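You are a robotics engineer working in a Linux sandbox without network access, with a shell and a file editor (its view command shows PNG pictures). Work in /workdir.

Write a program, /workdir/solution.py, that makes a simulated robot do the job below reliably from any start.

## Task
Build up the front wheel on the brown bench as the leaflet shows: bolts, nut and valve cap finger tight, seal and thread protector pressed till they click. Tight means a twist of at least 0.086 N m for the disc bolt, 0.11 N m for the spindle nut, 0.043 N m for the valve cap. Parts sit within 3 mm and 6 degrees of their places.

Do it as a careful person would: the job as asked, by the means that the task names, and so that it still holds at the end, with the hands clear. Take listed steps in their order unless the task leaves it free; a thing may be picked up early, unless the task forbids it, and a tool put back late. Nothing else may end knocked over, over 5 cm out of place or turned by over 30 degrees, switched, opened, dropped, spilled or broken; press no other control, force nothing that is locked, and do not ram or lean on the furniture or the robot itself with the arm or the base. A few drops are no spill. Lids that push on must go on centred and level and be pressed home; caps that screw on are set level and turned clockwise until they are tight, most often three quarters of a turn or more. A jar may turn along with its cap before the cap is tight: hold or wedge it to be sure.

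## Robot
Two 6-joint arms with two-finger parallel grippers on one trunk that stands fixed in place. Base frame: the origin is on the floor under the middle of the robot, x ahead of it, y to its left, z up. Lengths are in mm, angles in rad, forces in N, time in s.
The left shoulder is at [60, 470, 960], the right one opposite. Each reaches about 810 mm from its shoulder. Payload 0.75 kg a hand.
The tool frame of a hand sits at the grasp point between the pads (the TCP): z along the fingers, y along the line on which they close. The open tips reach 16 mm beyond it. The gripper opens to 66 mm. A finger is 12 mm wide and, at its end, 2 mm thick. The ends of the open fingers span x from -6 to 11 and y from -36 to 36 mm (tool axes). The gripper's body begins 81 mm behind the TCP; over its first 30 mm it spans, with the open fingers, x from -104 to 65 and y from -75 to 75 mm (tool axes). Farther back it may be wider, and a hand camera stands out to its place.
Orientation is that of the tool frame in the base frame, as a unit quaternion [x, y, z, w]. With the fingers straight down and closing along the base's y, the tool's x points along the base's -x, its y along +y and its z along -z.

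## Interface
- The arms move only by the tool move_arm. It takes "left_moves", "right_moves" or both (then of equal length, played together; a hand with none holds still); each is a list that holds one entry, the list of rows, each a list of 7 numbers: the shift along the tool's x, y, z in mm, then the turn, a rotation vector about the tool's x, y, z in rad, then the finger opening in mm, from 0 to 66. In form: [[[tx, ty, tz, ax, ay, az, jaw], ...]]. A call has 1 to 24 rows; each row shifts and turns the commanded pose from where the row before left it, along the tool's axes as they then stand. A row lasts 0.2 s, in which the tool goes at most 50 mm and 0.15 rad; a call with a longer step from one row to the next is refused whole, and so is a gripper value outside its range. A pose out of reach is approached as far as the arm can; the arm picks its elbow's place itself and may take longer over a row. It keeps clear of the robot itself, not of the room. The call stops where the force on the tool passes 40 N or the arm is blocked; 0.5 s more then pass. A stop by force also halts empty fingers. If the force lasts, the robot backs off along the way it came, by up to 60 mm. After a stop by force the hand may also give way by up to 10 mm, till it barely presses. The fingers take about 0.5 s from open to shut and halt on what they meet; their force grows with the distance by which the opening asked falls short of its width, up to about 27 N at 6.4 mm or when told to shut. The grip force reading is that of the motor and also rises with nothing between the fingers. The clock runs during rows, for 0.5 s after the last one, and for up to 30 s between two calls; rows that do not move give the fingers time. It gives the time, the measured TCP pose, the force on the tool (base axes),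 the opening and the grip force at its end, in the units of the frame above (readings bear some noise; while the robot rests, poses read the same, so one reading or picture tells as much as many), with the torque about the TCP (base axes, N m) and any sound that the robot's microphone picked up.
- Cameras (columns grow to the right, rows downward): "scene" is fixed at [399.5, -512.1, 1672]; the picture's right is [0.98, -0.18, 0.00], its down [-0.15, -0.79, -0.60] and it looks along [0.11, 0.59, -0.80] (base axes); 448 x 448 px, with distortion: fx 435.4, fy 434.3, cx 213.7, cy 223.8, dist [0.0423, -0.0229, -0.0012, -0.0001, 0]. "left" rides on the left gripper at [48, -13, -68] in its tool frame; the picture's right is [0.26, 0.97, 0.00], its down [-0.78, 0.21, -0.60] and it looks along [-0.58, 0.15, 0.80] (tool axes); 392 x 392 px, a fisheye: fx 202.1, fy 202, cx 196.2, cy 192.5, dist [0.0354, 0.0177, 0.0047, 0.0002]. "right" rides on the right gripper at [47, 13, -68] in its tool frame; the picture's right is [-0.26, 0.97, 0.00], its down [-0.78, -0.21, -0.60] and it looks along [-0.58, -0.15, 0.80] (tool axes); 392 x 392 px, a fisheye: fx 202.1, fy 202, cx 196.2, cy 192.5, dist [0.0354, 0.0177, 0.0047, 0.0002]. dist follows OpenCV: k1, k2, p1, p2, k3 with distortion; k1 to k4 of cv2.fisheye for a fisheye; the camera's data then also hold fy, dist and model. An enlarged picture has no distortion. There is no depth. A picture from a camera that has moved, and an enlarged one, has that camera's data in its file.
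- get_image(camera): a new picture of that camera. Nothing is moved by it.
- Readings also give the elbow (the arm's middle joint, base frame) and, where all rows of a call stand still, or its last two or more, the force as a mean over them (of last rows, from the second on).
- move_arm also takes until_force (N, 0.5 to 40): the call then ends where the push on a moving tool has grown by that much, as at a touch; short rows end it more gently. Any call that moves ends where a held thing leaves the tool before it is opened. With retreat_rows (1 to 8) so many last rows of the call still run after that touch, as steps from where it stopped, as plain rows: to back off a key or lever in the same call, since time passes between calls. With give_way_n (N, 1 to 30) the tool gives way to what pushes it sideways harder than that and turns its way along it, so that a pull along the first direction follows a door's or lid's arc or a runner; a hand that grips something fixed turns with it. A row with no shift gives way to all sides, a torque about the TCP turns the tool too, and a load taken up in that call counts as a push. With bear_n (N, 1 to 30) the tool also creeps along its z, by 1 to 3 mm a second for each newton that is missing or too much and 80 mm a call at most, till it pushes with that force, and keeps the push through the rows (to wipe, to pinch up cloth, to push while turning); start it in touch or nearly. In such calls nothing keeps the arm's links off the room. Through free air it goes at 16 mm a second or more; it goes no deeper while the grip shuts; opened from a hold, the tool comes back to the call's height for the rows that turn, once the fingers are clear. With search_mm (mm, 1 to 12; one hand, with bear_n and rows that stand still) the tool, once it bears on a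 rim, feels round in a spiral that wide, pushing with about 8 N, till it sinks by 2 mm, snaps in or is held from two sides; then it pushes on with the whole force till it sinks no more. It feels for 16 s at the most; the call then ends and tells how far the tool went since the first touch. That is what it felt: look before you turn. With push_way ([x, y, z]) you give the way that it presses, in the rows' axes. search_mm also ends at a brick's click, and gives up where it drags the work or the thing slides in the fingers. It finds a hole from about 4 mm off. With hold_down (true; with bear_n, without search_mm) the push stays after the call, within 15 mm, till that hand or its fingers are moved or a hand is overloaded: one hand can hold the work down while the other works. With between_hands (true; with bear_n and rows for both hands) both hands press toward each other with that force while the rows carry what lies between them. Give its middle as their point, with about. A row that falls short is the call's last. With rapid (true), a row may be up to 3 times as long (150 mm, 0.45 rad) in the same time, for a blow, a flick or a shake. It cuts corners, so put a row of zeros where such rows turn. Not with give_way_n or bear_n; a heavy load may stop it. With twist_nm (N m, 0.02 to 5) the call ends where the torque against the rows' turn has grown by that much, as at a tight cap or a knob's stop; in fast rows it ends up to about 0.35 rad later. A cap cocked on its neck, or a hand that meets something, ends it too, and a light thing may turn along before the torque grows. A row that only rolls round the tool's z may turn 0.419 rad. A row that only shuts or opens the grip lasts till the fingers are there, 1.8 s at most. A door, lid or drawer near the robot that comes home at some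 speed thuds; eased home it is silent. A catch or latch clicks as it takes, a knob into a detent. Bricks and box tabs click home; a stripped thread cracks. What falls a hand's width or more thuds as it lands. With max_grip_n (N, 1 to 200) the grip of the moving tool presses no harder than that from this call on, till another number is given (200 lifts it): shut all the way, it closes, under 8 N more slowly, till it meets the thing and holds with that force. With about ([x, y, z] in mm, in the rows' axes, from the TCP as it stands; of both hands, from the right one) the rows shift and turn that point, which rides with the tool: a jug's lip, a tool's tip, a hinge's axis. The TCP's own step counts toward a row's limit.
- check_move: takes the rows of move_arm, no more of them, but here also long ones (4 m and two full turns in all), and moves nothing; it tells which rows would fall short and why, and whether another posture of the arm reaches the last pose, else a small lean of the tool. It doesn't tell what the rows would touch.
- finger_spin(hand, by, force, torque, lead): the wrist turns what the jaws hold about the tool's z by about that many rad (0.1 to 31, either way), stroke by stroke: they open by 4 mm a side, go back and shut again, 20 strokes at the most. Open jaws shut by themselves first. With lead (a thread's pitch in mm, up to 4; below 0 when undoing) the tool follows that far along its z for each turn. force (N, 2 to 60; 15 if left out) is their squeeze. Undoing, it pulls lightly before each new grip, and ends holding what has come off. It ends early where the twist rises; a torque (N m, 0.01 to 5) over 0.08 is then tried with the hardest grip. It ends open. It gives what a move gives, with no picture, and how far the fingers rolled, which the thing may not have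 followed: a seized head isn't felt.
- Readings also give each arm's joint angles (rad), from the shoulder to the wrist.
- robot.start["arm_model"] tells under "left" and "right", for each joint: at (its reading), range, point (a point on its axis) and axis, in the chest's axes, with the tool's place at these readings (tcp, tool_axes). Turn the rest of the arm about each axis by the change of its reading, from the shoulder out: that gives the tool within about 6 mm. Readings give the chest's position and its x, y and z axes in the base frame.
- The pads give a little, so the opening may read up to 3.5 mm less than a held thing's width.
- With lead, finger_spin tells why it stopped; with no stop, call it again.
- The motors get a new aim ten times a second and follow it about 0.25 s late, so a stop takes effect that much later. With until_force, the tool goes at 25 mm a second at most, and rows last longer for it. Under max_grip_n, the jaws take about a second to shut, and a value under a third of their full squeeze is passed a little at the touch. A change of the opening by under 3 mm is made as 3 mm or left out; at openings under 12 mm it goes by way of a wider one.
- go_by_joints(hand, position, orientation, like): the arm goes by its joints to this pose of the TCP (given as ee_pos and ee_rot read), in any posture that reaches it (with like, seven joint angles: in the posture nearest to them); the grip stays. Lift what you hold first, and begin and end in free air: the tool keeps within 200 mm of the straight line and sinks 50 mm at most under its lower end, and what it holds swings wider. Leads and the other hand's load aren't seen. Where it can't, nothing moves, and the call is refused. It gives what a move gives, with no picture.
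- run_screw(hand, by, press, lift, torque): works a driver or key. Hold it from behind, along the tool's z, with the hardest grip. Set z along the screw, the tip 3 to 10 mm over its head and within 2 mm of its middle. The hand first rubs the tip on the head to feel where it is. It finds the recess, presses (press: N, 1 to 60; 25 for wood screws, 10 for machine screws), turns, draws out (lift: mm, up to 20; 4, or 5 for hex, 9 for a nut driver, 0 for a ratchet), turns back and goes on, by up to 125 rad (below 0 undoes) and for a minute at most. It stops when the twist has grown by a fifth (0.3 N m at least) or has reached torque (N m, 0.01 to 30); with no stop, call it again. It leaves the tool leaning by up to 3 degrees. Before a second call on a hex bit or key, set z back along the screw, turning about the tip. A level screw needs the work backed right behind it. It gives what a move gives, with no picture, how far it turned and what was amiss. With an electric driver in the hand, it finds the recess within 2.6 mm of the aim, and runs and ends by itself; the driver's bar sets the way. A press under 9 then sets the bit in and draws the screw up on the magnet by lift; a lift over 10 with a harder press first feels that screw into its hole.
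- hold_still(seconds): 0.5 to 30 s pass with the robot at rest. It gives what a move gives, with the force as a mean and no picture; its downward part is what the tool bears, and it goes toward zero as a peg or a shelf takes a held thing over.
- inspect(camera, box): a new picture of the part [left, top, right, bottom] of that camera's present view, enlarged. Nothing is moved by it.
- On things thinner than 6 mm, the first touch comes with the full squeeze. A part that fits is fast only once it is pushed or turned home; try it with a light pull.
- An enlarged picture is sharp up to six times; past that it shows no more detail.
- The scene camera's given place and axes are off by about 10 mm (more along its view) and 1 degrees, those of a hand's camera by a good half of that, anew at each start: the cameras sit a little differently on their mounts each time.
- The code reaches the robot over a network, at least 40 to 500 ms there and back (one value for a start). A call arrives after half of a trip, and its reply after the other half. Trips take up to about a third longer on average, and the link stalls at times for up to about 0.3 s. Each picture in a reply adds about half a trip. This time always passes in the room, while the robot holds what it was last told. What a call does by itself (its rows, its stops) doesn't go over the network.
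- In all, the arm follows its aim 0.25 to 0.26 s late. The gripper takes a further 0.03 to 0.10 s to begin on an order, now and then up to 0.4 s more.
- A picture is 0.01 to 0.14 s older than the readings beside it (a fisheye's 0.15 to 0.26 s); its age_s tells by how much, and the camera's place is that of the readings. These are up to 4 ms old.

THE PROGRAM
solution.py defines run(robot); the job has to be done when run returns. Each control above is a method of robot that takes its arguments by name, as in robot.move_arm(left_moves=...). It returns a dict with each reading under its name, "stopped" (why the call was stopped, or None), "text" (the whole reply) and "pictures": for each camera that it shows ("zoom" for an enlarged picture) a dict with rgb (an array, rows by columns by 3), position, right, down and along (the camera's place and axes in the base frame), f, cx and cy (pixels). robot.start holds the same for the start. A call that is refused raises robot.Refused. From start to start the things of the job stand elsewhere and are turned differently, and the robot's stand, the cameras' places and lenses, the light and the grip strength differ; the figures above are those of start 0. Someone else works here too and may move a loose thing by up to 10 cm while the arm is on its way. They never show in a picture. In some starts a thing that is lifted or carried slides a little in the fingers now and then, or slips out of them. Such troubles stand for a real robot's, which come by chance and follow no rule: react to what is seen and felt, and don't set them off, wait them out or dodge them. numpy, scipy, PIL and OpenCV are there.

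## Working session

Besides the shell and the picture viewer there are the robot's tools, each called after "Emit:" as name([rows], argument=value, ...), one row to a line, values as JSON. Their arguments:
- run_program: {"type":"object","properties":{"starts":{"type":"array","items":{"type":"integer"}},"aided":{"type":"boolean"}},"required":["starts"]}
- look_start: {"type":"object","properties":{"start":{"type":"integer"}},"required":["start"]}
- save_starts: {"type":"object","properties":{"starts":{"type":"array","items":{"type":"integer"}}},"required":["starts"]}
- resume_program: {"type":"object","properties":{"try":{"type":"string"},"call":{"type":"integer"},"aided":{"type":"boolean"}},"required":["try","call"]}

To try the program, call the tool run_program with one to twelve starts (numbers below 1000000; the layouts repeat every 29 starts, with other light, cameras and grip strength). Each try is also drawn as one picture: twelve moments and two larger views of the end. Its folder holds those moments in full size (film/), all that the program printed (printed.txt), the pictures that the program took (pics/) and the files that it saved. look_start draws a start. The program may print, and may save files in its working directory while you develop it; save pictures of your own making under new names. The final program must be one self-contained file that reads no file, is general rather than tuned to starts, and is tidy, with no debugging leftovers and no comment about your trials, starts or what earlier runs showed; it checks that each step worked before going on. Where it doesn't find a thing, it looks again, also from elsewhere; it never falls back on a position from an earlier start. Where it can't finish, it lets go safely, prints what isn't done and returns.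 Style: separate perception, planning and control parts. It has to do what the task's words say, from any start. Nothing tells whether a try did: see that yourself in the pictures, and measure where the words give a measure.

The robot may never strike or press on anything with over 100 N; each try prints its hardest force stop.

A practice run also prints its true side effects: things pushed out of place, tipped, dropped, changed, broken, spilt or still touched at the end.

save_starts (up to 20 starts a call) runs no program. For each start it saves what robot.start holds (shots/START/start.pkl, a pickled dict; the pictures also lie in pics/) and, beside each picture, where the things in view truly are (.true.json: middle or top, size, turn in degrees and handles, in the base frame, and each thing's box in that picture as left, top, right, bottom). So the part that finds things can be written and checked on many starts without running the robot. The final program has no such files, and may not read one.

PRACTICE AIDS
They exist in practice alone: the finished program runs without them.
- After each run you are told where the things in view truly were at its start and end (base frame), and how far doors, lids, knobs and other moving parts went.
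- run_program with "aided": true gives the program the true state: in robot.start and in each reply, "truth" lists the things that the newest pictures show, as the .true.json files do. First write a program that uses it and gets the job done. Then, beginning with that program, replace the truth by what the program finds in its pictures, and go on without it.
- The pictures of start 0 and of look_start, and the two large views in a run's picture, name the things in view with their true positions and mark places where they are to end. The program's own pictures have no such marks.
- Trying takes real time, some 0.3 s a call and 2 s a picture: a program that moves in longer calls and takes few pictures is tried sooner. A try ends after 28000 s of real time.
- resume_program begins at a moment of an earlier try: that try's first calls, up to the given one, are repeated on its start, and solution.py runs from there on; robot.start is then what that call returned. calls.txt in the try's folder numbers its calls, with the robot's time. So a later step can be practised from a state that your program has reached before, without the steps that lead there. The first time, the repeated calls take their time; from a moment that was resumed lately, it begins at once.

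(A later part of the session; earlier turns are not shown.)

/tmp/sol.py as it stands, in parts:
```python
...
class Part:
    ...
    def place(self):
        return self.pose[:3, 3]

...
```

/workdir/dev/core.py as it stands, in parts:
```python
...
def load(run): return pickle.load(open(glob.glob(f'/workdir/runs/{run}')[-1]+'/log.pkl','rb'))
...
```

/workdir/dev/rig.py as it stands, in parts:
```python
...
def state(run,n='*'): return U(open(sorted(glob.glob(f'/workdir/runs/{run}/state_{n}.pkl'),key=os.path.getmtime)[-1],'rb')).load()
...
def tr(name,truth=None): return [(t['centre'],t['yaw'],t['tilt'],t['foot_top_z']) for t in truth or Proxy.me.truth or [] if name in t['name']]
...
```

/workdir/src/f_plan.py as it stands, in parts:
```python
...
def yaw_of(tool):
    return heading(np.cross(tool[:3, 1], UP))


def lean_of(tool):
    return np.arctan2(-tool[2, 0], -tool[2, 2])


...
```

```bash
cd /workdir; cat src/e_sight.py
```

```text
# =====================================================================================
# Perception: looking at things with a hand's camera
# =====================================================================================

FINGER_HULL = np.array([[9, -1, 17], [-3, -1, 17], [9, 3, 17], [26, 4.5, -40], [-35, 0, -70],
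                        [30, 37, -40], [-35, 42, -75], [28, 6, -60], [-20, 0, -85]])
FINGER_FACES = np.array([[0, 0, 1, -16.3], [0, -1, -0.095, 1.85], [0, 1, 0.41, -8.4],
                         [-1, 0, 0.35, -7.6], [1, 0, 0.3, -12.8]])
SPINDLE_FACES = np.vstack([np.c_[level(SIXTHS), np.full(6, -6.5)], [0, 0, 1, FLANGE - SPINDLE_TOP]])
STANDING = [6, 6, 2.5, 0.02, 0.02, 0.1]     # how far a standing part may be from where it's sought
TOPPLED = [3, 3, 3, 0.1, 0.03, 0.1]
BENCH_TINT = np.array([0.23, 0.2])          # logs of its red to green and green to blue
SEATED = [1, 1, 1, 0.01, 0.01, 0.1]
IN_HAND = np.array([1, 0.6, 1, 0.015, 0.04, 0.08])


def is_tinted(own, bench, hue):
    """Which colours have this hue, judged by the bench's colour beside them. Glare pales them."""
    tint = (BENCH_TINT - np.diff(np.log((own + 8.0) / (bench + 8.0)))) @ [1, 1j]
    if hue is None:
        return np.abs(tint) < 0.22
    slack = np.where(own.max(-1) > 245, 2, 1)
    return (np.abs(tint) > 0.35 / slack) & (np.abs(wrap(np.angle(tint) - hue)) < 22 * DEG * slack)


def has_tint(picture, top, signs):
    """Whether the top of a part that would be at this place has the right colour."""
    own, bench = (picture.colour(top + radius * level(np.arange(24) * 15 * DEG))
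                  for radius in (signs.patch, 27))
    return own is not None and bench is not None and is_tinted(own, bench, signs.hue)


def spot_tints(picture, cell, reach):
    """Kinds and middles of the patches that have the colour and the size of a lying part."""
    steps = np.arange(-reach - 40, reach + 41)
    places = cell + np.stack(np.meshgrid(steps, steps, 9), -1)[:, :, 0]
    pixels = picture.pixels(places)
    view, free = picture.sample(picture.rgb, pixels), picture.sample(picture.free, pixels) > 0.5
    own, bench = cv2.medianBlur(view, 3), cv2.medianBlur(view, 71)
    for kind in LYING:
        patches = (is_tinted(own, bench, KIT[kind].hue) & free).astype(np.uint8)
        patches = cv2.morphologyEx(patches, cv2.MORPH_CLOSE, np.ones((3, 3)))
        patches = cv2.morphologyEx(patches, cv2.MORPH_OPEN, np.ones((5, 5)))
        count, labels = cv2.connectedComponents(patches)
        for patch in (places[labels == label] for label in range(1, count)):
            if (0.4 < len(patch) / (kind.width * kind.height) < 2
                    and length(patch.mean(0) - cell) < reach):
                yield kind, patch.mean(0)


def streak_heading(picture, middle, half):
    """The heading along which the shading changes least, as it does along a lying cylinder."""
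    steps = np.linspace(-half, half, 25)
    places = middle + np.stack(np.meshgrid(steps, steps, 0), -1)[:, :, 0]
    along_y, along_x = np.gradient(picture.sample(picture.tone, picture.pixels(places)), axis=(0, 1))
    slopes = ((along_x + 1j * along_y) ** 2).mean(-1)
    return np.angle(-(slopes / np.sqrt(np.abs(slopes) + 1)).sum()) / 2


def lying_as_seen(picture, kind, fit):
    middle = picture.on_level(Part(kind, fit.pose).middle, BENCH + LYING[kind].middle)
    return lying_pose(kind, middle, heading(fit.pose[:3, 2]))


def guess_lying(picture, kind, middle):
    """The part that lies about there, on the plain bench, if the picture bears that out, or None."""
    turns = np.arange(24) * 15 * DEG
    around = np.log(picture.sample(picture.rgb, picture.pixels(middle + 27 * level(turns))) + 8.0)
    if np.mean(around[:, 0] - around[:, 2] > BENCH_TINT.sum() / 3) < 0.5:
        return None
    if not kind.flats:
        turns = streak_heading(picture, middle, 0.3 * kind.width) + turns[::12]
    fit = search_shape(picture, LYING[kind].shape, [lying_pose(kind, middle, a) for a in turns], 7,
                       TOPPLED, tries=8)
    return Part(kind, lying_as_seen(picture, kind, fit)) if fit.good(0.45, 0.7) else None


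def guess_disc(picture, middle):
    """The best fit of the disc's round edges, at any tilt, about the line of sight to a place."""
    view, spots, eye = copy(picture), [], picture.camera[:3, 3]
    tilts = [n * 15 * DEG * level(a) for n in range(4)
             for a in np.linspace(0, 2 * np.pi, max(1, 6 * n), endpoint=False)]
    for tilt, depth in product(tilts, range(-90, 91, 15)):
        frame = pose(from_rotvec(tilt), middle + depth * unit(middle - eye))
        view.camera = inverse(frame) @ picture.camera
        for place, score in spot_rings(view, np.zeros(3), 110, (28.65, 54.9, 82.5), 2.5, 1):
            guess = frame @ pose(at=place)
            spots.append((score * (guess[:3, 2] @ unit(eye - guess[:3, 3]) > 0.4), guess))
    spots.sort(key=lambda spot: -spot[0])
    return max((fit_shape(picture, DISC_RINGS, guess, [10, 10, 10, 0.2, 0.2, 0.01],
                          (6, 5, 4, 3, 2, 2, 1.5, 1)) for _, guess in spots[:24]),
               key=lambda fit: fit.support * min(fit.in_view, 0.6))


def likeliest_parts(found, discs):
    """Of all that might be parts, the best ones: no more than the kit has, and one to a place."""
    parts = []
    for _, part in sorted(found, key=lambda item: -item[0]):
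        fellows = [other for other in parts if other.kind is part.kind]
        in_one_rack = all(part.lying or other.lying or length(part.place - other.place) < 130
                          for other in fellows)
        if (len(fellows) < KIT[part.kind].count and in_one_rack
                and all(length((part.middle - other.middle)[:2]) > 26 for other in parts)
                and all(length(part.place[:2] - disc[:2, 3]) > 110 for disc in discs)):
            parts.append(part)
    return parts


def fit_held(picture, shape, tool, hold):
    """The fit of a part between the pads, where it may have slid or swivelled."""
    def extent(guess):
        pixels = outline(picture, shape, inverse(picture.camera) @ guess)[1]
        return len(np.unique(np.round(pixels / picture.scale_at(guess[:3, 3])), axis=0))

    def weighed(fit):       # seen edge-on, a ring would match any straight line
        return replace(fit, support=fit.support * min(1, 1.1 * extent(fit.pose) / usual))

    usual = max(extent(tool @ hold), 42)
    best = weighed(fit_shape(picture, shape, tool @ hold, IN_HAND / 4, (5, 3, 2, 2, 1.5, 1, 1)))
    if best.support < 0.8:
        across = unit(np.cross(PAD - LENS, [0, 1, 0]))
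        slid = [tool @ shifted(turned(hold, rot_y(a * DEG), PAD), s * across + d * unit(PAD - LENS))
                for a, s, d in product(range(-20, 21, 5), np.arange(-8, 8, 0.5), (-6, -3, 0, 3, 6))]
        slid.sort(key=lambda guess: -edge_score(picture, shape, guess))
        other = max((weighed(fit_shape(picture, shape, guess, IN_HAND))
                     for guess in [best.pose] + slid[:6]), key=lambda fit: fit.support)
        if other.support > max(best.support + 0.12, 0.6):
            return other
    return best


def least_slid(seen, before, point, eye):
    """The pose of a held part that shows like the seen one and is the likeliest after the last."""
    shifts = np.arange(-9, 9, 0.1)[:, None] * unit(apply(seen, point) - eye)
    slides = apply(inverse(before), apply(seen, point) + shifts) - point
    costs = length(slides[:, :2]) ** 2 + 2 * np.log1p((slides[:, 2] / 0.85) ** 2)
    return shifted(seen, shifts[costs.argmin()])


class Eye:
    """The camera on one hand."""

    def __init__(self, robot, arm):
        self.robot, self.arm, self.side = robot, arm, arm.side
        self.calibration = arm.calibration
        self.lens = Picture(robot.get_image(camera=self.side)["pictures"][self.side])

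    def aimed(self, picture):
        """The picture with its camera's pose by the latest calibration."""
        joints = self.calibration.joints_at(self.side, picture)
        picture.camera = (self.calibration.true_tool(self.side, joints)
                          @ self.calibration.mounts[self.side])
        return picture

    def look(self, point, radius, beyond_fingers=True):
        """An enlarged picture of what lies round this point."""
        self.arm.come_to_rest()
        mount, size = self.calibration.mounts[self.side], self.lens.size
        self.lens.camera = self.arm.tool @ mount
        half = self.lens.data["f"] * np.arctan(radius / length(point - self.lens.camera[:3, 3]))
        half = np.clip(half, size / 12, size / 2 - 1)
        middle = np.clip(self.lens.pixels(point), half, size - half)
        box = [round(v) for v in (*(middle - half), *(middle + half))]
        reply = self.robot.inspect(camera=self.side, box=box)
        picture = self.aimed(Picture(reply["pictures"]["zoom"]))
        for side in (-1, 1) * beyond_fingers:
            hull = (FINGER_HULL + [0, self.arm.width / 2, 0]) * [1, side, 1]
            picture.hide(apply(picture.camera @ inverse(mount), hull))
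        if beyond_fingers and len(self.arm.load) and not self.arm.weight:
            picture.hide(apply(picture.camera @ inverse(mount), self.arm.load), 6)
        self.picture = picture
        return picture

    def look_between_fingers(self, point, radius):
        picture = self.look(point, radius, beyond_fingers=False)
        for side in (-1, 1):
            finger = pose(np.diag([1, side, 1]), [0, -self.arm.width / 2, 0])
            picture.screens.append(FINGER_FACES @ finger @ self.calibration.mounts[self.side])
        return picture

    def look_at_fingers(self):
        """A picture that is cut out alike every time."""
        self.arm.come_to_rest()
        return self.look(self.arm.tool[:3, 3], 80, beyond_fingers=False)

    def check_fingers(self, pictures, support):
        """Learns how the camera sits on its mount from the open fingers, dark in all pictures."""
        picture = Picture({**pictures[0].data, "rgb": np.max([p.rgb for p in pictures], 0)})
        picture.camera = self.calibration.mounts[self.side]
        guesses = [pose(at=depth * unit(TIP - picture.camera[:3, 3])) for depth in range(-34, 35, 2)]
        fit = search_shape(picture, fingers_shape(self.arm.OPEN), guesses, 18,
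                           [8, 8, 8, 0.012, 0.012, 0.012], tries=8)
        if fit.good(support):
            self.calibration.mounts[self.side] = inverse(fit.from_camera)
        return fit.good(support)

    def find_hub(self, middle, reach):
        """The fit of the bare hub somewhere round this place, or None."""
        picture = self.look(middle, reach + 50)
        spots = [spot for scale in (0.94, 1, 1.06) for spot in
                 spot_rings(picture, middle, reach, scale * np.array([50, 28.5, 19]), 1.2, 2)]
        for place, _ in sorted(spots, key=lambda spot: -spot[1])[:4]:
            guesses = [pose(rot_z(turn * DEG), place + depth * unit(place - picture.camera[:3, 3]))
                       for turn, depth in product(range(-42, 45, 6), (-24, -12, 0, 12, 24))]
            fit = self.check_hub(HUB_SHAPE, guesses, 5)
            if fit is not None:
                return fit
        return None

    def check_hub(self, shape, guesses, reach):
        """The fit of the hub within reach of the guesses, or None."""
        picture = self.look(guesses[0][:3, 3] + 10 * UP, 58 + reach)
        sight = unit(guesses[0][:3, 3] - picture.camera[:3, 3])
        guesses = [shifted(turned(guess, from_rotvec(roll * reach / 700 * sight), guess[:3, 3]),
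                           depth * reach / 3 * sight)
                   for guess, depth, roll in product(guesses, (0, -1, 1), (0, -1, 1))]
        fit = search_shape(picture, shape, guesses, reach, [10, 10, 10, 0.05, 0.05, 0.05], tries=8)
        return fit if fit.good(0.7, 0.5) else None

    def find_parts(self, picture, cell, known=(), kit=KIT):
        """What may be parts, other than the known posts, in a picture of a patch of the bench."""
        found = []
        for x, y, radius, top in known:
            if length(cell[:2] - [x, y]) < 150:
                picture.hide(post_points((x, y), radius, BENCH, top, 2))
        for kind, signs in kit.items():
            tops = cell + (signs.rest + kind.height) * UP
            for top, score in spot_rings(picture, tops, 72, signs.rings, 0.6, signs.count + 2):
                if score > 0.25 and has_tint(picture, top, signs):
                    part = Part(kind, pose(at=top - kind.height * UP))
                    fit = self.fit_part(part, 4)
                    if fit.good(0.5, 0.7):
                        part.pose = upright(fit.pose, part.place)
                        found.append((score + fit.support + kind.width / 100, part))
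        guesses = [guess_lying(picture, *spot) for spot in spot_tints(picture, cell, 72)]
        for part in filter(None, guesses):
            fit = self.fit_part(part, 4)
            say("lying?", part.kind.name, part.middle, fit.support, fit.in_view)
            if fit.good(0.5 if kit is DROPPED_KIT else 0.6, 0.7):
                part.pose = lying_as_seen(self.picture, part.kind, fit)
                found.append((2 * fit.support, part))
        return found

    def find_disc(self, picture, cell):
        """The pose of the disc if it lies on its rest in this patch of the bench, or None."""
        middle = np.array([cell[0], cell[1], DISC_REST])
        for place, score in spot_rings(picture, middle, 72, (28.65, 54.9), 1.2, 1):
            if score > 0.25:
                return self.check_disc([pose(rot_z(a * DEG), place) for a in range(-45, 45, 3)], 6)
        return None

    def find_fallen_disc(self, middle):
        """The pose of the disc if it has come to lie about there, at whatever tilt, or None."""
        fit = guess_disc(self.look(middle, 190), middle)
        say("fallen?", fit.pose[:3, 3], tilt_of(fit.pose) / DEG, fit.support, fit.in_view)
        if not fit.good(0.5):
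            return None
        return self.check_disc([fit.pose @ pose(rot_z(a * DEG)) for a in range(-45, 45, 3)], 4)

    def fit_part(self, part, reach):
        kind = part.kind
        picture = self.look(part.middle, 0.6 * max(kind.width, kind.height) + reach + 8)
        shape, slack, turns = kind.shape, STANDING, range(-30, 30, 10) if kind.flats else [0]
        if part.lying:
            shape, slack, turns = LYING[kind].shape, TOPPLED, [*range(-16, 17, 8)]
            turns += [turn + 180 for turn in turns if reach > 10 and not LYING[kind].reversible]
        guesses = [turned(part.pose, rot_z(turn * DEG), part.middle) for turn in turns]
        return search_shape(picture, shape, guesses, reach, slack, tries=8 if part.lying else 4)

    def check_part(self, part, reach, support=0.5):
        """Looks for a part near its last place; a sighting refines that and the calibration."""
        kind, fit, picture = part.kind, self.fit_part(part, reach), self.picture
        if not fit.good(support - 0.1 * part.lying):
            return False
        if part.lying:
            part.pose = lying_as_seen(picture, kind, fit)
            return True
        top = picture.on_level(apply(fit.pose, kind.height * UP), part.top[2])
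        if reach > 10 and not (fit.good(0.8) or has_tint(picture, top, KIT[kind])):
            return False
        if part.landmark is None or length(top - part.top) > 4:
            part.landmark = self.calibration.new_landmark(upright(fit.pose, top - kind.height * UP),
                                                          [9, 9, 0.4, 0.01, 0.01, 0.1])
        self.calibration.add(self.side, picture, part.landmark, fit, size_doubt=0.02)
        part.pose = self.calibration.landmarks[part.landmark]
        return True

    def check_held(self, kind, hold):
        """The pose in the tool's frame of a part that was last known to have this one, or None."""
        tool = self.arm.tool
        picture = self.look_between_fingers(apply(tool @ hold, kind.height / 2 * UP),
                                            0.6 * max(kind.width, kind.height) + 12)
        shape = kind.shape + kind.underside
        if kind.squeeze:
            shape = shape.narrowed(min(1, (self.arm.width + 1.6) / kind.width))
        if kind is BOLT:
            wheel = self.arm.planner.room.wheel
            picture.screens.append(SPINDLE_FACES @ inverse(wheel) @ picture.camera)
        fit = fit_held(picture, shape, tool, hold)
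        if kind.width < 15 or kind.squeeze:     # its size in the picture doesn't tell how far it is
            fit.pose = least_slid(fit.pose, tool @ hold, kind.height / 2 * UP, picture.camera[:3, 3])
        return inverse(tool) @ fit.pose if fit.good(0.5, 0.3) else None

    def check_height(self, part, low, high):
        """Finds how high on its axis a part sits that has been set on the wheel."""
        kind, heights, axis = part.kind, np.arange(low, high, 0.5), part.place * [1, 1, 0]
        picture = self.look_between_fingers(axis + (heights.mean() + kind.height / 2) * UP,
                                            0.6 * max(kind.width, kind.height + high - low) + 8)
        shape = (kind.shape + kind.underside).above(min(SPIGOT - low, kind.height - 1)
                                                    if kind is not BOLT else 15)
        if kind not in (BOLT, CAP, PROTECTOR):
            shape += solid(6, kind.height, SPINDLE_TOP - heights.mean())
        if high + kind.height < SPIGOT:
            picture.keep(apply(pose(at=axis), ring(18.5, SPIGOT).edges[:, :3]))
        turns = np.arange(-6, 6) * 5 * DEG if kind.flats else [0]
        guesses = [pose(rot_z(a), axis + z * UP) for a, z in product(turns, heights)]
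        fit = search_shape(picture, shape, guesses, 0.5, SEATED, tries=8)
        top, eye = apply(fit.pose, kind.height * UP), picture.camera[:3, 3]
        z = eye[2] - (eye - top)[2] * length((eye - axis)[:2]) / length((eye - top)[:2])
        if kind is BEARING:     # it is seen steeply, and its size in the picture tells more
            z = top[2]
        say("height", kind.name, z - kind.height, fit.pose[:3, 3] - axis, heading(fit.pose[:3, 0]) / DEG, fit.support, fit.in_view)
        seen = fit.good({BOLT: 0.68, SEAL: 0.45}.get(kind, 0.58), 0.2)
        if seen:
            part.pose = pose(at=axis + (z - kind.height) * UP)
        return seen

    def check_disc(self, guesses, reach):
        """The pose of the disc's upper face near one of the guesses, or None."""
        picture = self.look(guesses[0][:3, 3], 100)
        fit = search_shape(picture, DISC_SHAPE, guesses, reach, [5, 5, 5, 0.1, 0.1, 0.1], tries=12)
        fit = fit_shape(picture, DISC_SHAPE, fit.pose, [5, 5, 5, 0.1, 0.1, 0.1])
        return fit.pose if fit.good(0.6, 0.25) else None

    def find_disc_on_hub(self, wheel):
        """The pose of the disc round the spindle, level or tipped off the spigot, or None."""
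        seat = wheel @ pose(at=DISC_THICKNESS * UP)
        offsets = [r * level(a) for r, count in ((0, 1), (8, 6), (16, 12))
                   for a in np.arange(count) * 2 * np.pi / count]
        guesses = [seat @ pose(from_rotvec(tip * DEG * np.cross(UP, unit(offset))) @ rot_z(a * DEG),
                               offset + 3 * length(unit(offset)) * UP)
                   for offset, tip, a in product(offsets, (0, 3, 6), range(-16, 17, 4))
                   if offset.any() or not tip]
        disc = self.check_disc(guesses, 5)
        if disc is None or length(disc[:3, 3] - seat[:3, 3]) > 2.5:
            return disc
        spindle = fit_shape(self.picture, SPINDLE_SHAPE, wheel, [1, 1, 0.01, 1e-3, 1e-3, 1e-3])
        error = (spindle.pose - wheel)[:3, 3] * spindle.good()
        say("spindle", error, spindle.support, (disc - seat)[:3, 3])
        return pose(disc[:3, :3], self.picture.on_level(disc[:3, 3], seat[2, 3]) - error)
```

```bash
cd /workdir/dev && cat core.py | head -40; python3 - <<'EOF'
from rig import *
import core
core.say=lambda *a,**k:None
run='064_start115'
shop=state(run,1424)
L=load(run)
print([(p.kind.name,p.place.round(1)) for p in shop.parts])
print(shop.room.hub)
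for e in L:
    if 1425<=e['n']<=1526:
        if e['kind']=='pic':
            print(e['n'],'pic',e['h'],e['where'][-50:],[(round(f[4],2),round(f[5],2)) for f in e['fits']], [ (np.round(t[0]),t[1],t[2]) for t in tr('bolt',e['truth']) if t[0][2]<800 and abs(t[0][0]-493)<60 and abs(t[0][1]+97)<60])
        else:
            t=e.get('tool')
            if t is not None: print(e['n'],'mv',e['h'],e['where'][-50:],t[:3,3].round(0),round(yaw_of(t)/DEG),round(lean_of(t)/DEG))
EOF
```

```text
import os
os.environ.setdefault('OMP_NUM_THREADS','1');os.environ.setdefault('OPENBLAS_NUM_THREADS','1')
import glob, pickle, time, sys, json
for _f in sorted(glob.glob('/workdir/src/*.py')): exec(compile(open(_f).read(),_f,'exec'))
from PIL import Image
np.set_printoptions(precision=2,suppress=True,linewidth=200)
def sheet(ims,cols,out='/tmp/m.png',size=None):
    if size: ims=[cv2.resize(i,(size,size),interpolation=cv2.INTER_AREA if i.shape[0]>size else cv2.INTER_CUBIC) for i in ims]
    ims=list(ims)+[ims[0]*0]*(-len(ims)%cols)
    Image.fromarray(np.vstack([np.hstack(ims[i:i+cols]) for i in range(0,len(ims),cols)])).save(out)
def draw(pic,items=(),s=2,text=''):
    im=cv2.resize(pic.rgb,None,fx=s,fy=s,interpolation=cv2.INTER_CUBIC)
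    for k,(shape,P) in enumerate(items):
        _,uv,_=outline(pic,shape,inverse(pic.camera)@P)
        if not len(uv): continue
        fr=pic.sample(pic.free,uv)
        for p,f in zip(np.clip((uv+.5)*s-.5,-99,5000),fr): cv2.circle(im,(int(p[0]*16),int(p[1]*16)),12,[(0,255,0),(0,200,255),(255,0,255)][k%3] if f>.5 else (255,0,0),-1,cv2.LINE_AA,4)
    cv2.putText(im,text,(4,13*s),0,.45*s,(255,255,0),s)
    return im
def load(run): return pickle.load(open(glob.glob(f'/workdir/runs/{run}')[-1]+'/log.pkl','rb'))
LINK={'left':Linkage([60,470,960]),'right':Linkage([60,-470,960])}
MOUNT0={'left':pose(from_rotvec([-0.5434,-0.4183,1.2642]),[48.3,-12.4,-70.2]),'right':pose(from_rotvec([-0.4478,-0.5824,1.7592]),[48,12.6,-67.5])}
def show_err(c,side):
    e=c.errors[side];return f"dq {e[:6]/DEG} mount {e[6:9]} {e[9:12]/DEG} sag {e[12:]/DEG}"
def truth0(st):
    d={}
    for c in ['scene','left','right']:
        for t in json.load(open(f'/workdir/shots/{st%29}/pics/000_{c}.true.json'))['things']: d[(t['name'],tuple(t['centre']))]=t
    return list(d.values())

HUBS={0: (705, 180), 10: (705, 180), 17: (705, 230), 27: (705, 230), 3: (655, 130), 16: (655, 180), 13: (605, 130), 15: (655, 230), 24: (655, 230), 28: (655, 230), 4: (655, 280), 11: (605, 180), 12: (605, 180), 18: (605, 180), 2: (605, 230), 14: (605, 230), 20: (605, 230), 5: (605, 280), 19: (605, 280), 9: (605, 330), 1: (555, 180), 21: (555, 280), 6: (555, 230), 7: (555, 230), 8: (555, 230), 22: (555, 230), 23: (555, 230), 25: (555, 230), 26: (555, 230)}
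[('washer', array([364.6, -47.7, 754. ])), ('thread protector', array([435. , 513.3, 740. ])), ('spindle nut', array([490.8, -29.1, 740. ])), ('short collar', array([496.1, -90.5, 740. ])), ('valve cap', array([365.2,  95.9, 740. ])), ('disc bolt', array([ 405.4, -192.7,  746. ])), ('disc bolt', array([ 444.6, -192.7,  746. ]))]
[657.3  238.49 865.  ]
1425 mv left carry_out/fit_bolt/watch_wheel/travel [617. 251. 980.] -21 25
1426 mv left _bolt/watch_wheel/check_hub/look/come_to_rest/wait [616. 250. 982.] -22 25
1427 pic left carry_out/fit_bolt/watch_wheel/check_hub/look [(np.float64(0.87), np.float64(0.72))] []
1428 mv left carry_out/fit_bolt/watch_wheel/calibrate/travel [ 583.  265. 1043.] -21 30
1429 mv left h_wheel/calibrate/check_hub/look/come_to_rest/wait [ 583.  266. 1042.] -21 30
1430 pic left _out/fit_bolt/watch_wheel/calibrate/check_hub/look [(np.float64(0.89), np.float64(1.0))] []
1431 mv left carry_out/fit_bolt/watch_wheel/calibrate/travel [ 567.  427. 1038.] -96 60
1432 mv left h_wheel/calibrate/check_hub/look/come_to_rest/wait [ 567.  427. 1038.] -96 60
1433 pic left _out/fit_bolt/watch_wheel/calibrate/check_hub/look [(np.float64(0.83), np.float64(0.96))] []
1434 mv left carry_out/fit_bolt/watch_wheel/calibrate/travel [496. 270. 957.] -1 -7
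1435 mv left carry_out/fit_bolt/watch_wheel/calibrate/travel [ 464.  164. 1041.] 53 60
1436 mv left h_wheel/calibrate/check_hub/look/come_to_rest/wait [ 465.  164. 1041.] 53 60
1437 pic left _out/fit_bolt/watch_wheel/calibrate/check_hub/look [(np.float64(0.85), np.float64(0.94))] []
1438 mv left carry_out/fit_bolt/watch_wheel/calibrate/travel [ 461.  175. 1038.] -21 60
1439 mv left h_wheel/calibrate/check_hub/look/come_to_rest/wait [ 461.  175. 1039.] -21 60
1440 pic left _out/fit_bolt/watch_wheel/calibrate/check_hub/look [(np.float64(0.79), np.float64(0.95))] []
1441 mv left it_bolt/fetch/fetch/ferry_to_stand/use/park/travel [ 362.  469. 1019.] 0 10
1442 mv right t/fit_bolt/fetch/fetch/ferry_to_stand/hover/travel [500. -90. 851.] 41 10
1443 mv right and/see/check_part/fit_part/look/come_to_rest/wait [500. -89. 850.] 41 10
1444 pic right /fetch/ferry_to_stand/see/check_part/fit_part/look [(np.float64(0.71), np.float64(1.0))] []
1445 mv right _bolt/fetch/fetch/ferry_to_stand/take/hover/travel [ 411. -192.  861.] 28 10
1446 mv right ake/see/check_part/fit_part/look/come_to_rest/wait [ 410. -192.  861.] 28 10
1447 pic right h/ferry_to_stand/take/see/check_part/fit_part/look [(np.float64(0.89), np.float64(1.0))] []
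1448 pic right t_bolt/fetch/fetch/ferry_to_stand/take/glance/look [] []
1449 mv right _bolt/fetch/fetch/ferry_to_stand/take/hover/travel [ 408. -192.  861.] 19 10
1450 mv right carry_out/fit_bolt/fetch/fetch/ferry_to_stand/take [ 405. -193.  797.] 19 10
1451 mv right ake/see/check_part/fit_part/look/come_to_rest/wait [ 405. -193.  796.] 19 10
1452 pic right h/ferry_to_stand/take/see/check_part/fit_part/look [(np.float64(1.0), np.float64(1.0))] []
1453 mv right ut/fit_bolt/fetch/fetch/ferry_to_stand/take/settle [ 402. -193.  800.] 19 10
1454 mv right ut/fit_bolt/fetch/fetch/ferry_to_stand/take/settle [ 407. -192.  796.] 19 10
1455 mv right carry_out/fit_bolt/fetch/fetch/ferry_to_stand/take [ 409. -191.  782.] 19 10
1456 mv right ut/fit_bolt/fetch/fetch/ferry_to_stand/take/settle [ 403. -195.  784.] 19 10
1457 mv right ut/fit_bolt/fetch/fetch/ferry_to_stand/take/settle [ 407. -193.  781.] 20 10
1458 mv right ut/fit_bolt/fetch/fetch/ferry_to_stand/take/settle [ 404. -192.  787.] 19 10
1459 mv right ut/fit_bolt/fetch/fetch/ferry_to_stand/take/settle [ 405. -192.  781.] 19 10
1460 mv right _out/fit_bolt/fetch/fetch/ferry_to_stand/take/grip [ 406. -191.  781.] 19 10
1461 mv right carry_out/fit_bolt/fetch/fetch/ferry_to_stand/take [ 406. -193.  863.] 19 10
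1462 mv right out/fit_bolt/fetch/fetch/ferry_to_stand/put/travel [496. -90. 815.] 30 10
1463 mv right k_held/look_between_fingers/look/come_to_rest/wait [496. -90. 815.] 30 10
1464 pic right /put/see_hold/check_held/look_between_fingers/look [(np.float64(0.95), np.float64(1.0))] [(array([490., -98., 792.]), -91.0, 1)]
1465 mv right it_bolt/fetch/fetch/ferry_to_stand/put/settle/move [496. -89. 801.] 30 9
1466 mv right out/fit_bolt/fetch/fetch/ferry_to_stand/put/settle [493. -88. 806.] 30 9
1467 mv right out/fit_bolt/fetch/fetch/ferry_to_stand/put/settle [498. -89. 802.] 30 10
1468 mv right y_out/fit_bolt/fetch/fetch/ferry_to_stand/put/move [497. -89. 782.] 30 10
1469 mv right t/fetch/fetch/ferry_to_stand/put/leave/let_go/grip [497. -90. 781.] 30 10
1470 mv right ch/fetch/ferry_to_stand/put/leave/let_go/rise/move [498. -88. 806.] 30 10
1471 mv right carry_out/fit_bolt/fetch/fetch/use/park/travel [ 362. -471. 1019.] 0 10
1472 mv left carry_out/fit_bolt/fetch/fetch/take/hover/travel [488. -90. 864.] -30 40
1473 mv left ake/see/check_part/fit_part/look/come_to_rest/wait [488. -90. 864.] -30 40
1474 pic left bolt/fetch/fetch/take/see/check_part/fit_part/look [(np.float64(0.81), np.float64(1.0))] [(array([491., -98., 759.]), -91.0, 0)]
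1475 pic left carry_out/fit_bolt/fetch/fetch/take/glance/look [] [(array([491., -98., 759.]), -91.0, 0)]
1476 mv left carry_out/recover/clear_hands/withdraw/relax/move [486. -90. 862.] -31 40
1477 mv left carry_out/recover/clear_hands/withdraw/grip [486. -90. 862.] -30 40
1478 mv left carry_out/recover/clear_hands/withdraw/rise/move [480. -80. 958.] -31 40
1479 mv left carry_out/recover/clear_hands/withdraw/grip [479. -81. 963.] -31 40
1480 mv right carry_out/recover/clear_hands/withdraw/relax/move [ 361. -472. 1019.] 0 10
1481 mv right carry_out/recover/clear_hands/withdraw/grip [ 360. -472. 1019.] 0 10
1482 mv right carry_out/recover/clear_hands/withdraw/grip [ 360. -472. 1019.] 0 10
1483 mv right carry_out/recover/watch_wheel/use/park/travel [ 360. -470. 1019.] 0 10
1484 mv left carry_out/recover/watch_wheel/travel [619. 260. 979.] -21 25
1485 mv left cover/watch_wheel/check_hub/look/come_to_rest/wait [619. 260. 979.] -21 25
1486 pic left carry_out/recover/watch_wheel/check_hub/look [(np.float64(0.88), np.float64(0.7))] [(array([491., -98., 759.]), -91.0, 0)]
1487 mv left carry_out/fit_bolt/watch_wheel/travel [618. 259. 979.] -21 25
1488 mv left _bolt/watch_wheel/check_hub/look/come_to_rest/wait [618. 259. 979.] -21 25
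1489 pic left carry_out/fit_bolt/watch_wheel/check_hub/look [(np.float64(0.89), np.float64(0.7))] [(array([491., -98., 759.]), -91.0, 0)]
1490 mv left it_bolt/fetch/fetch/ferry_to_stand/use/park/travel [ 363.  468. 1019.] 0 10
1491 mv right _bolt/fetch/fetch/ferry_to_stand/take/hover/travel [500. -84. 865.] 35 10
1492 mv right ake/see/check_part/fit_part/look/come_to_rest/wait [501. -83. 864.] 35 10
1493 pic right h/ferry_to_stand/take/see/check_part/fit_part/look [(np.float64(0.96), np.float64(1.0))] [(array([491., -98., 759.]), -91.0, 0)]
1494 pic right t_bolt/fetch/fetch/ferry_to_stand/take/glance/look [] [(array([491., -98., 759.]), -91.0, 0)]
1495 mv right _bolt/fetch/fetch/ferry_to_stand/take/hover/travel [500. -88. 860.] 27 10
1496 mv right carry_out/fit_bolt/fetch/fetch/ferry_to_stand/take [497. -91. 798.] 27 10
1497 mv right ake/see/check_part/fit_part/look/come_to_rest/wait [496. -92. 797.] 27 10
1498 pic right h/ferry_to_stand/take/see/check_part/fit_part/look [(np.float64(0.98), np.float64(1.0))] [(array([491., -98., 759.]), -91.0, 0)]
1499 mv right ut/fit_bolt/fetch/fetch/ferry_to_stand/take/settle [494. -91. 800.] 27 10
1500 mv right ut/fit_bolt/fetch/fetch/ferry_to_stand/take/settle [497. -90. 799.] 27 10
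1501 mv right carry_out/fit_bolt/fetch/fetch/ferry_to_stand/take [498. -89. 784.] 27 10
1502 mv right ut/fit_bolt/fetch/fetch/ferry_to_stand/take/settle [494. -89. 787.] 27 9
1503 mv right ut/fit_bolt/fetch/fetch/ferry_to_stand/take/settle [498. -89. 784.] 27 10
1504 mv right ut/fit_bolt/fetch/fetch/ferry_to_stand/take/settle [494. -88. 788.] 27 10
1505 mv right ut/fit_bolt/fetch/fetch/ferry_to_stand/take/settle [499. -90. 783.] 27 10
1506 mv right ut/fit_bolt/fetch/fetch/ferry_to_stand/take/settle [493. -90. 787.] 27 10
1507 mv right ut/fit_bolt/fetch/fetch/ferry_to_stand/take/settle [497. -91. 783.] 27 10
1508 mv right ut/fit_bolt/fetch/fetch/ferry_to_stand/take/settle [495. -89. 788.] 27 10
1509 mv right ut/fit_bolt/fetch/fetch/ferry_to_stand/take/settle [497. -90. 782.] 27 10
1510 mv right _out/fit_bolt/fetch/fetch/ferry_to_stand/take/grip [498. -90. 782.] 27 10
1511 mv right carry_out/fit_bolt/fetch/fetch/ferry_to_stand/take [498. -90. 864.] 27 10
1512 mv right out/fit_bolt/fetch/fetch/ferry_to_stand/put/travel [495. -89. 814.] 30 10
1513 mv right k_held/look_between_fingers/look/come_to_rest/wait [496. -89. 813.] 30 10
1514 pic right /put/see_hold/check_held/look_between_fingers/look [(np.float64(0.98), np.float64(1.0))] [(array([489., -98., 790.]), -89.0, 0)]
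1515 mv right it_bolt/fetch/fetch/ferry_to_stand/put/settle/move [496. -89. 801.] 30 11
1516 mv right out/fit_bolt/fetch/fetch/ferry_to_stand/put/settle [495. -89. 804.] 30 11
1517 mv right out/fit_bolt/fetch/fetch/ferry_to_stand/put/settle [497. -89. 800.] 30 12
1518 mv right y_out/fit_bolt/fetch/fetch/ferry_to_stand/put/move [498. -88. 782.] 30 12
1519 mv right t/fetch/fetch/ferry_to_stand/put/leave/let_go/grip [497. -89. 779.] 30 12
1520 mv right ch/fetch/ferry_to_stand/put/leave/let_go/rise/move [498. -87. 812.] 30 12
1521 mv right carry_out/fit_bolt/fetch/fetch/use/park/travel [ 362. -469. 1020.] 0 10
1522 mv left carry_out/fit_bolt/fetch/fetch/take/hover/travel [489. -89. 861.] -31 40
1523 mv left ake/see/check_part/fit_part/look/come_to_rest/wait [489. -89. 861.] -32 40
1524 pic left bolt/fetch/fetch/take/see/check_part/fit_part/look [(np.float64(0.79), np.float64(1.0))] [(array([492., -96., 759.]), -90.0, 0)]
1525 pic left carry_out/fit_bolt/fetch/fetch/take/glance/look [] [(array([492., -96., 759.]), -90.0, 0)]
1526 mv left carry_out/recover/clear_hands/withdraw/relax/move [487. -88. 855.] -31 40
```

```bash
cd /workdir; sed -n 1,330p src/j_steps.py
```

```text
# =====================================================================================
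# Control: the steps of the leaflet
# =====================================================================================

class Fitter:
    """Sets parts on the wheel with the left hand and presses them home."""

    def __init__(self, shop):
        self.shop, self.room, self.hand = shop, shop.room, shop.left
        self.arm, self.eye, self.planner = shop.left.arm, shop.left.eye, shop.left.planner
        self.heights = {}       # of each threaded part, after each turn's worth of strokes

    def on_spindle(self, z):
        return self.room.hub + (z - FLANGE) * UP

    def spindle_strokes(self, kind, angle):
        toes = FLANGE, SPINDLE_TOP + kind.toe + 15
        return self.planner.strokes(self.room.hub, toes, kind.width + 9, angle)

    def bring(self, kind, angle=0.0):
        """Fetches a part for the spindle; gives the turn that the hand can make there."""
        self.shop.watch_wheel()
        return self.fetch(kind, self.spindle_strokes(kind, angle))

    def fetch(self, kind, strokes):
        if not strokes:
            raise Trouble(f"the place of the {kind.name} is out of reach")
        self.shop.fetch(kind, [stroke.lean for stroke in strokes[:4]
                               if stroke.merit > strokes[0].merit - 0.1])
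        say("fetched", kind.name, self.hand.lean / DEG)
        return min(strokes, key=lambda stroke: abs(stroke.lean - self.hand.lean))

    def feel_face(self, tool):
        """How much higher than in this pose the held part meets the face beside its hole."""
        arm, beside = self.arm, shifted(tool, -9 * level(yaw_of(tool)))
        arm.move(shifted(beside, 4 * UP))
        arm.approach(shifted(beside, -4 * UP))
        error = (arm.at(self.hand.foot) - apply(tool, self.hand.foot))[2]
        arm.follow([shifted(beside, 3 * UP), shifted(beside, 7 * UP), shifted(tool, 7 * UP)])
        say("face", error)
        return np.clip(error, -3, 3)

    def enter(self, mouth, yaw, depth):
        """Feels round for the pin, or the hole, that has its mouth there, and starts the part."""
        arm, hand = self.arm, self.hand

        def sunk():
            return mouth[2] + error - arm.at(hand.foot)[2]

        for count in range(16):
            if count % 4 == 0:
                hand.see_hold()
                error = self.feel_face(hand.tool_for(mouth, yaw)) if hand.part.kind is BOLT else 0
                tool = hand.tool_for(mouth + error * UP, yaw)
                arm.settle(shifted(tool, 4 * UP), hand.foot, side=0.7, height=1.2)
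            offset = -0.75 * np.sqrt(count) * level(yaw + 2.4 * (count - 1))
            arm.approach(shifted(tool, offset - 3 * UP))
            say("try", offset, arm.at(hand.foot) - mouth, sunk())
            if sunk() > 1.2:
                arm.shift((3 - depth) * UP, step=2)
                if sunk() < depth / 2:
                    arm.follow([shifted(arm.goal, by) for by in (*1.5 * level(SIXTHS), 0 * UP)])
                hand.see_hold()
                say("in", arm.at(hand.foot) - mouth, sunk())
                if sunk() > depth / 2 and length((arm.at(hand.foot) - mouth)[:2]) < 5.5:
                    return
            arm.move(shifted(tool, offset + 5 * UP), step=4)
        raise Trouble(f"the {hand.part.kind.name} doesn't go in its place")

    def start(self, name, stroke, mouth, depth=8.0):
        """Sets the held part on the wheel. If it slips out there, it may drop into its place."""
        hand, part = self.hand, self.hand.part
        hover = max(14, SPINDLE_TOP - 6 - mouth[2] - part.kind.toe)
        self.arm.travel(hand.tool_for(mouth + hover * UP, stroke.entry))
        hand.check_grip()
        try:
            self.enter(mouth, stroke.entry, depth)
        except Lost:
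            self.shop.mount(name, part, stroke, mouth)
            hand.let_go(SPINDLE_TOP + 10)
            self.see_height(part, mouth[2] - SEATS[part.kind])
            raise Trouble(f"the {part.kind.name} slipped from the fingers") from None
        self.shop.mount(name, part, stroke, mouth - depth * UP)

    def lower(self, z):
        """Slides the held part down till its underside is at this height."""
        part = self.hand.part
        part.pose[2, 3] = z
        self.arm.move(self.hand.tool_for(part.place, yaw_of(self.arm.goal)), step=4)

    def twist(self, point, yaw, lean, force, offset=0.0):
        """Turns the hand to this heading while its point, kept on the spindle's axis, bears down."""
        arm, start = self.arm, yaw_of(self.arm.goal)
        place = self.on_spindle(arm.at(point)[2]) + offset
        tool = hand_pose(place, start, lean, point)
        return arm.follow([tool] * 3 + poses_round(tool, place, wrap(yaw - start)),
                          push=-force * UP, point=point)

    def tamp(self, stroke, opening, top, done):
        """Bears down with a fingertip on each side of the spindle, harder and harder."""
        arm, force, offset = self.arm, 12, np.zeros(3)
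        arm.grip(opening)
        for _ in range(12):
            arm.settle(hand_pose(self.on_spindle(top + 6), stroke.middle, stroke.lean), side=1,
                       height=2)
            arm.shift(-7 * UP, step=3)
            for yaw in (stroke.first, stroke.last, stroke.middle):
                stopped = self.twist(TOE, yaw, stroke.lean, force, offset)
                miss = arm.at(TOE) - self.on_spindle(top)
                offset[:2] = np.clip(offset[:2] - 0.5 * miss[:2], -4, 4)
                say("tamp", force, miss, top + miss[2], arm.force)
                if stopped or done(top + miss[2]) or length(miss[:2]) > 3.5:
                    break
            arm.relax()
            force, top = min(force + 3 * (miss[2] > -1.5), 28), top + miss[2]
            if done(top) and (self.clicked() or miss[2] > -0.7):
                break
        arm.rise(max(top, SPINDLE_TOP) + 10)

    def see_height(self, part, above):
        """Looks, from other sides if need be, for a part that is at most so far over its seat."""
        seat = SEATS[part.kind]
        self.arm.jaw = self.arm.OPEN
        for _, tool in self.planner.views(part.place * [1, 1, 0] + 885 * UP, 160)[:12:3]:
            self.arm.travel(tool)
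            if self.eye.check_height(part, seat - 2, seat + above):
                return part.place[2] - seat
        raise Lost(part, "to be seen in its place")

    def check_seat(self, part, limit=2.5):
        if self.see_height(part, 6) > limit:
            raise Trouble(f"the {part.kind.name} stands proud of its seat")

    def slip_on(self, kind):
        """Carries a loose part down the spindle, as far as the fingers can follow it."""
        if kind not in self.shop.mounted:
            self.start(kind, self.bring(kind), self.on_spindle(SPINDLE_TOP))
            self.lower(max(SEATS[kind] + 1, SPIGOT + 4 - kind.toe))
            self.hand.let_go(SPINDLE_TOP)
        with suppress(Lost if kind is TUBE else ()):    # deep in the hub it may be out of sight
            self.check_seat(self.shop.mounted[kind][0])

    def start_bearing(self):
        """Works the tight bearing down the spindle by twisting it to and fro."""
        arm, hand, stroke, force = self.arm, self.hand, self.bring(BEARING, 50 * DEG), 8
        self.start(BEARING, stroke, self.on_spindle(SPINDLE_TOP))
        self.lower(884)
        for count in range(24):
            before = arm.at(TOE)[2]
            self.twist(hand.foot, (stroke.first, stroke.last)[count % 2], stroke.lean, force)
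            say("twist", force, arm.at(hand.foot) - self.on_spindle(0), arm.force, arm.width)
            force += 1.5 * (before - arm.at(TOE)[2] < 1.5)
            if arm.at(TOE)[2] < SPIGOT + 1 or force > 19 or not hand.holds():
                break
        arm.relax()
        hand.let_go(SPINDLE_TOP)

    def fit_bearing(self):
        if BEARING not in self.shop.mounted:
            self.start_bearing()
        part, stroke = self.shop.mounted[BEARING]
        self.see_height(part, 40)
        self.tamp(stroke, 16, part.top[2], lambda top: top < BEARING_TOP + 1.2)
        self.check_seat(part)

    def fit_seal(self):
        arm, hand = self.arm, self.hand
        if SEAL not in self.shop.mounted:
            stroke = self.bring(SEAL, 20 * DEG)
            arm.sounds.clear()
            self.start(SEAL, stroke, self.on_spindle(SPINDLE_TOP))
            arm.settle(hand.tool_for(self.on_spindle(SPIGOT + 5), stroke.entry), hand.foot)
            self.lower(SPIGOT - 1)
            hand.let_go(SPINDLE_TOP)
        self.click_home(*self.shop.mounted[SEAL], opening=26)

    def fit_protector(self):
        arm, hand = self.arm, self.hand
        if PROTECTOR not in self.shop.mounted:
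            stroke = self.bring(PROTECTOR, 20 * DEG)
            arm.sounds.clear()
            self.start(PROTECTOR, stroke, self.on_spindle(SPINDLE_TOP), 5)
            for force in takewhile(lambda _: not self.clicked() and hand.holds(), (6, 10, 14, 18)):
                self.twist(hand.foot, stroke.entry, stroke.lean, force)
                say("push", force, arm.at(hand.foot) - self.on_spindle(0), arm.force, arm.width)
            arm.relax()
            hand.let_go(SPINDLE_TOP + 12)
        self.click_home(*self.shop.mounted[PROTECTOR], opening=3)

    def clicked(self):
        return any(word in sound for sound in self.arm.sounds for word in ("snap", "click"))

    def click_home(self, part, stroke, opening):
        if not self.clicked():
            with suppress(Lost):    # while it's loose it may lie askew
                self.see_height(part, 14)
            self.tamp(stroke, opening, part.top[2], lambda _: self.clicked())
        if not self.clicked():
            raise Trouble(f"the {part.kind.name} doesn't click home")
        self.check_seat(part, 5.5)

    def turn(self, part, stroke):
        """Makes one clockwise stroke and swings back; tells whether the fingers had the part."""
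        arm, kind, thread = self.arm, part.kind, THREADS[part.kind]
        swing = stroke.tools(part.place, part.place[2] + thread.toe)
        if not arm.is_at(swing[0], PAD, 1.6, 1.2):
            arm.settle(swing[0], PAD, side=1.6, height=1.2)
        opening, spread = arm.jaw, stroke.spread(stroke.first)
        width = arm.grip(thread.pinch + spread) - spread
        if not max(kind.width - 4.5, thread.pinch + 1) < width < kind.width + 5.5:
            say("missed", arm.width, arm.at(PAD) - apply(swing[0], PAD))
            arm.grip(opening)
            return False
        say("grip", arm.width, arm.at(PAD) - apply(swing[0], PAD))
        arm.jaw = thread.pinch
        arm.follow(swing[1:], **({} if stroke.brace is None else {"twist_nm": 2}))
        say("  end", arm.width, arm.at(PAD) - apply(swing[-1], PAD), yaw_of(arm.tool) / DEG, arm.force)
        if min(length(arm.at(PAD) - apply(tool, PAD)) for tool in swing) > 12:
            raise Trouble(f"the {kind.name} has levered the hand aside")
        back = [tool for tool in swing[::-1] if wrap(yaw_of(tool) - yaw_of(arm.goal)) > 0.02]
        arm.follow(back or swing[:1], opening=opening)
        return True

    def gauge(self, part, stroke):
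        """The height of a threaded part, seen the same way every time, or None."""
        seen, z, thread = Part(part.kind, part.pose), part.place[2], THREADS[part.kind]
        toe = thread.catch + thread.toe + 2 + 60 * max(0, stroke.lean - 20 * DEG)
        self.arm.move(stroke.tools(part.place, toe)[0])
        return seen.place[2] if self.eye.check_height(seen, z - 4, z + 5) else None

    def screw(self, part, stroke):
        """Turns a part down to its seat, and on till the fingers have long been slipping on it."""
        arm, kind, seat, thread = self.arm, part.kind, SEATS[part.kind], THREADS[part.kind]
        feed = thread.pitch * (stroke.first - stroke.last) / (2 * np.pi)
        heights, misses = self.heights.setdefault(part, []), 0
        say("stroke", stroke.lean / DEG, stroke.first / DEG, stroke.last / DEG, stroke.brace)
        arm.jaw = 1.15 * kind.width + 8 + stroke.spread(stroke.first)
        arm.travel(stroke.tools(part.place, SPINDLE_TOP + 5)[0])
        for _ in takewhile(lambda _: misses < 4, range(16)):
            height = self.gauge(part, stroke)
            if height is None:
                misses += 2
            else:
                heights.append(height)
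                error = np.clip(heights[0] - thread.catch, -2, 2)
                part.pose[2, 3] = np.clip(height - error / 2, seat, thread.catch)
                if is_tight(heights, thread.pitch) and height - error < seat + 1.6:
                    return arm.rise(SPINDLE_TOP + 10)
            strokes = np.ceil(thread.pitch / feed - 0.1)
            while strokes and misses < 4:
                if self.turn(part, stroke):
                    strokes, misses = strokes - 1, max(0, misses - 0.2)
                    part.pose[2, 3] = max(seat, part.place[2] - feed)
                else:
                    misses += 1
        if not heights:
            raise Lost(part, "to be seen in its place")
        raise Trouble(f"the {kind.name} doesn't come tight")

    def start_thread(self, name, stroke, mouth, depth):
        self.heights[self.hand.part] = []
        self.start(name, stroke, mouth, depth)
        self.lower(THREADS[self.hand.part.kind].catch - 1)
        self.hand.let_go(SPINDLE_TOP - 5)

    def fit_bolt(self, number):
        if number not in self.shop.mounted:
            self.shop.watch_wheel()
            mouth = apply(self.room.wheel, BOLT_HOLES[number] + DISC_THICKNESS * UP)
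            self.start_thread(number, self.fetch(BOLT, self.planner.bolt_strokes(mouth)), mouth, 10)
        self.screw(*self.shop.mounted[number])

    def fit_nut(self):
        """It is turned with leaning fingers, as upright ones would catch on its corners."""
        if NUT not in self.shop.mounted:
            self.start_thread(NUT, self.bring(NUT), self.on_spindle(SPINDLE_TOP), 6)
        self.screw(self.shop.mounted[NUT][0], max(self.spindle_strokes(NUT, 120 * DEG),
                                                  key=lambda s: (s.lean > 32 * DEG, s.merit)))

    def find_valve(self):
        self.shop.watch_wheel()
        stem = Part(STEM, pose(at=apply(self.room.wheel, VALVE) - STEM.height * UP))
        for _, tool in self.planner.views(stem.top, 150)[:12:3]:
            self.arm.travel(tool)
            if self.eye.check_part(stem, 6):
                say("valve", stem.top - apply(self.room.wheel, VALVE))
                return stem.top
        raise Trouble("the valve isn't to be seen")

    def fit_cap(self):
        if CAP not in self.shop.mounted:
            mouth = self.find_valve()
            stroke = self.fetch(CAP, self.planner.strokes(mouth, (870, 900), 22, 150 * DEG))
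            self.start_thread(CAP, stroke, mouth, 5)
        self.screw(*self.shop.mounted[CAP])


def is_tight(heights, pitch):
    """Whether a part, measured after each turn's worth of strokes, has stopped sinking."""
    near_end = np.flatnonzero(np.array(heights) < np.mean(heights[-2:]) + 0.5 * pitch)[0]
    rate = (heights[0] - heights[near_end]) / near_end if near_end else pitch / 2
    return (len(heights) - 1 - near_end) * min(rate, pitch) > 1.7


class DiscStep:
    """Carries the brake disc to the hub and works it into its seat."""

    def __init__(self, shop):
        self.shop, self.room = shop, shop.room
        self.arm, self.eye, self.planner = shop.left.arm, shop.left.eye, shop.left.planner
        self.failed = []        # the places, from its middle, where a grip has failed
        self.place = None       # about where it is once it has been sought on its rest

    def fit(self):
        if self.place is None:
            self.shop.watch_wheel()
            self.bring(self.shop.disc)
        elif self.see_on_hub() is None:
            self.bring(self.shop.seek_disc(self.place))
        seat = inverse(self.room.wheel) @ self.seat()
        self.shop.hub_shape = disc_shape().moved(seat) + solid(13, 0, 50)

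    def see_on_hub(self):
        self.arm.jaw = self.arm.OPEN
        for _, tool in self.planner.views(self.room.hub, 190)[:9:3]:
            self.arm.travel(tool)
            disc = self.eye.find_disc_on_hub(self.room.wheel)
            if disc is not None:
                return disc
        return None
```

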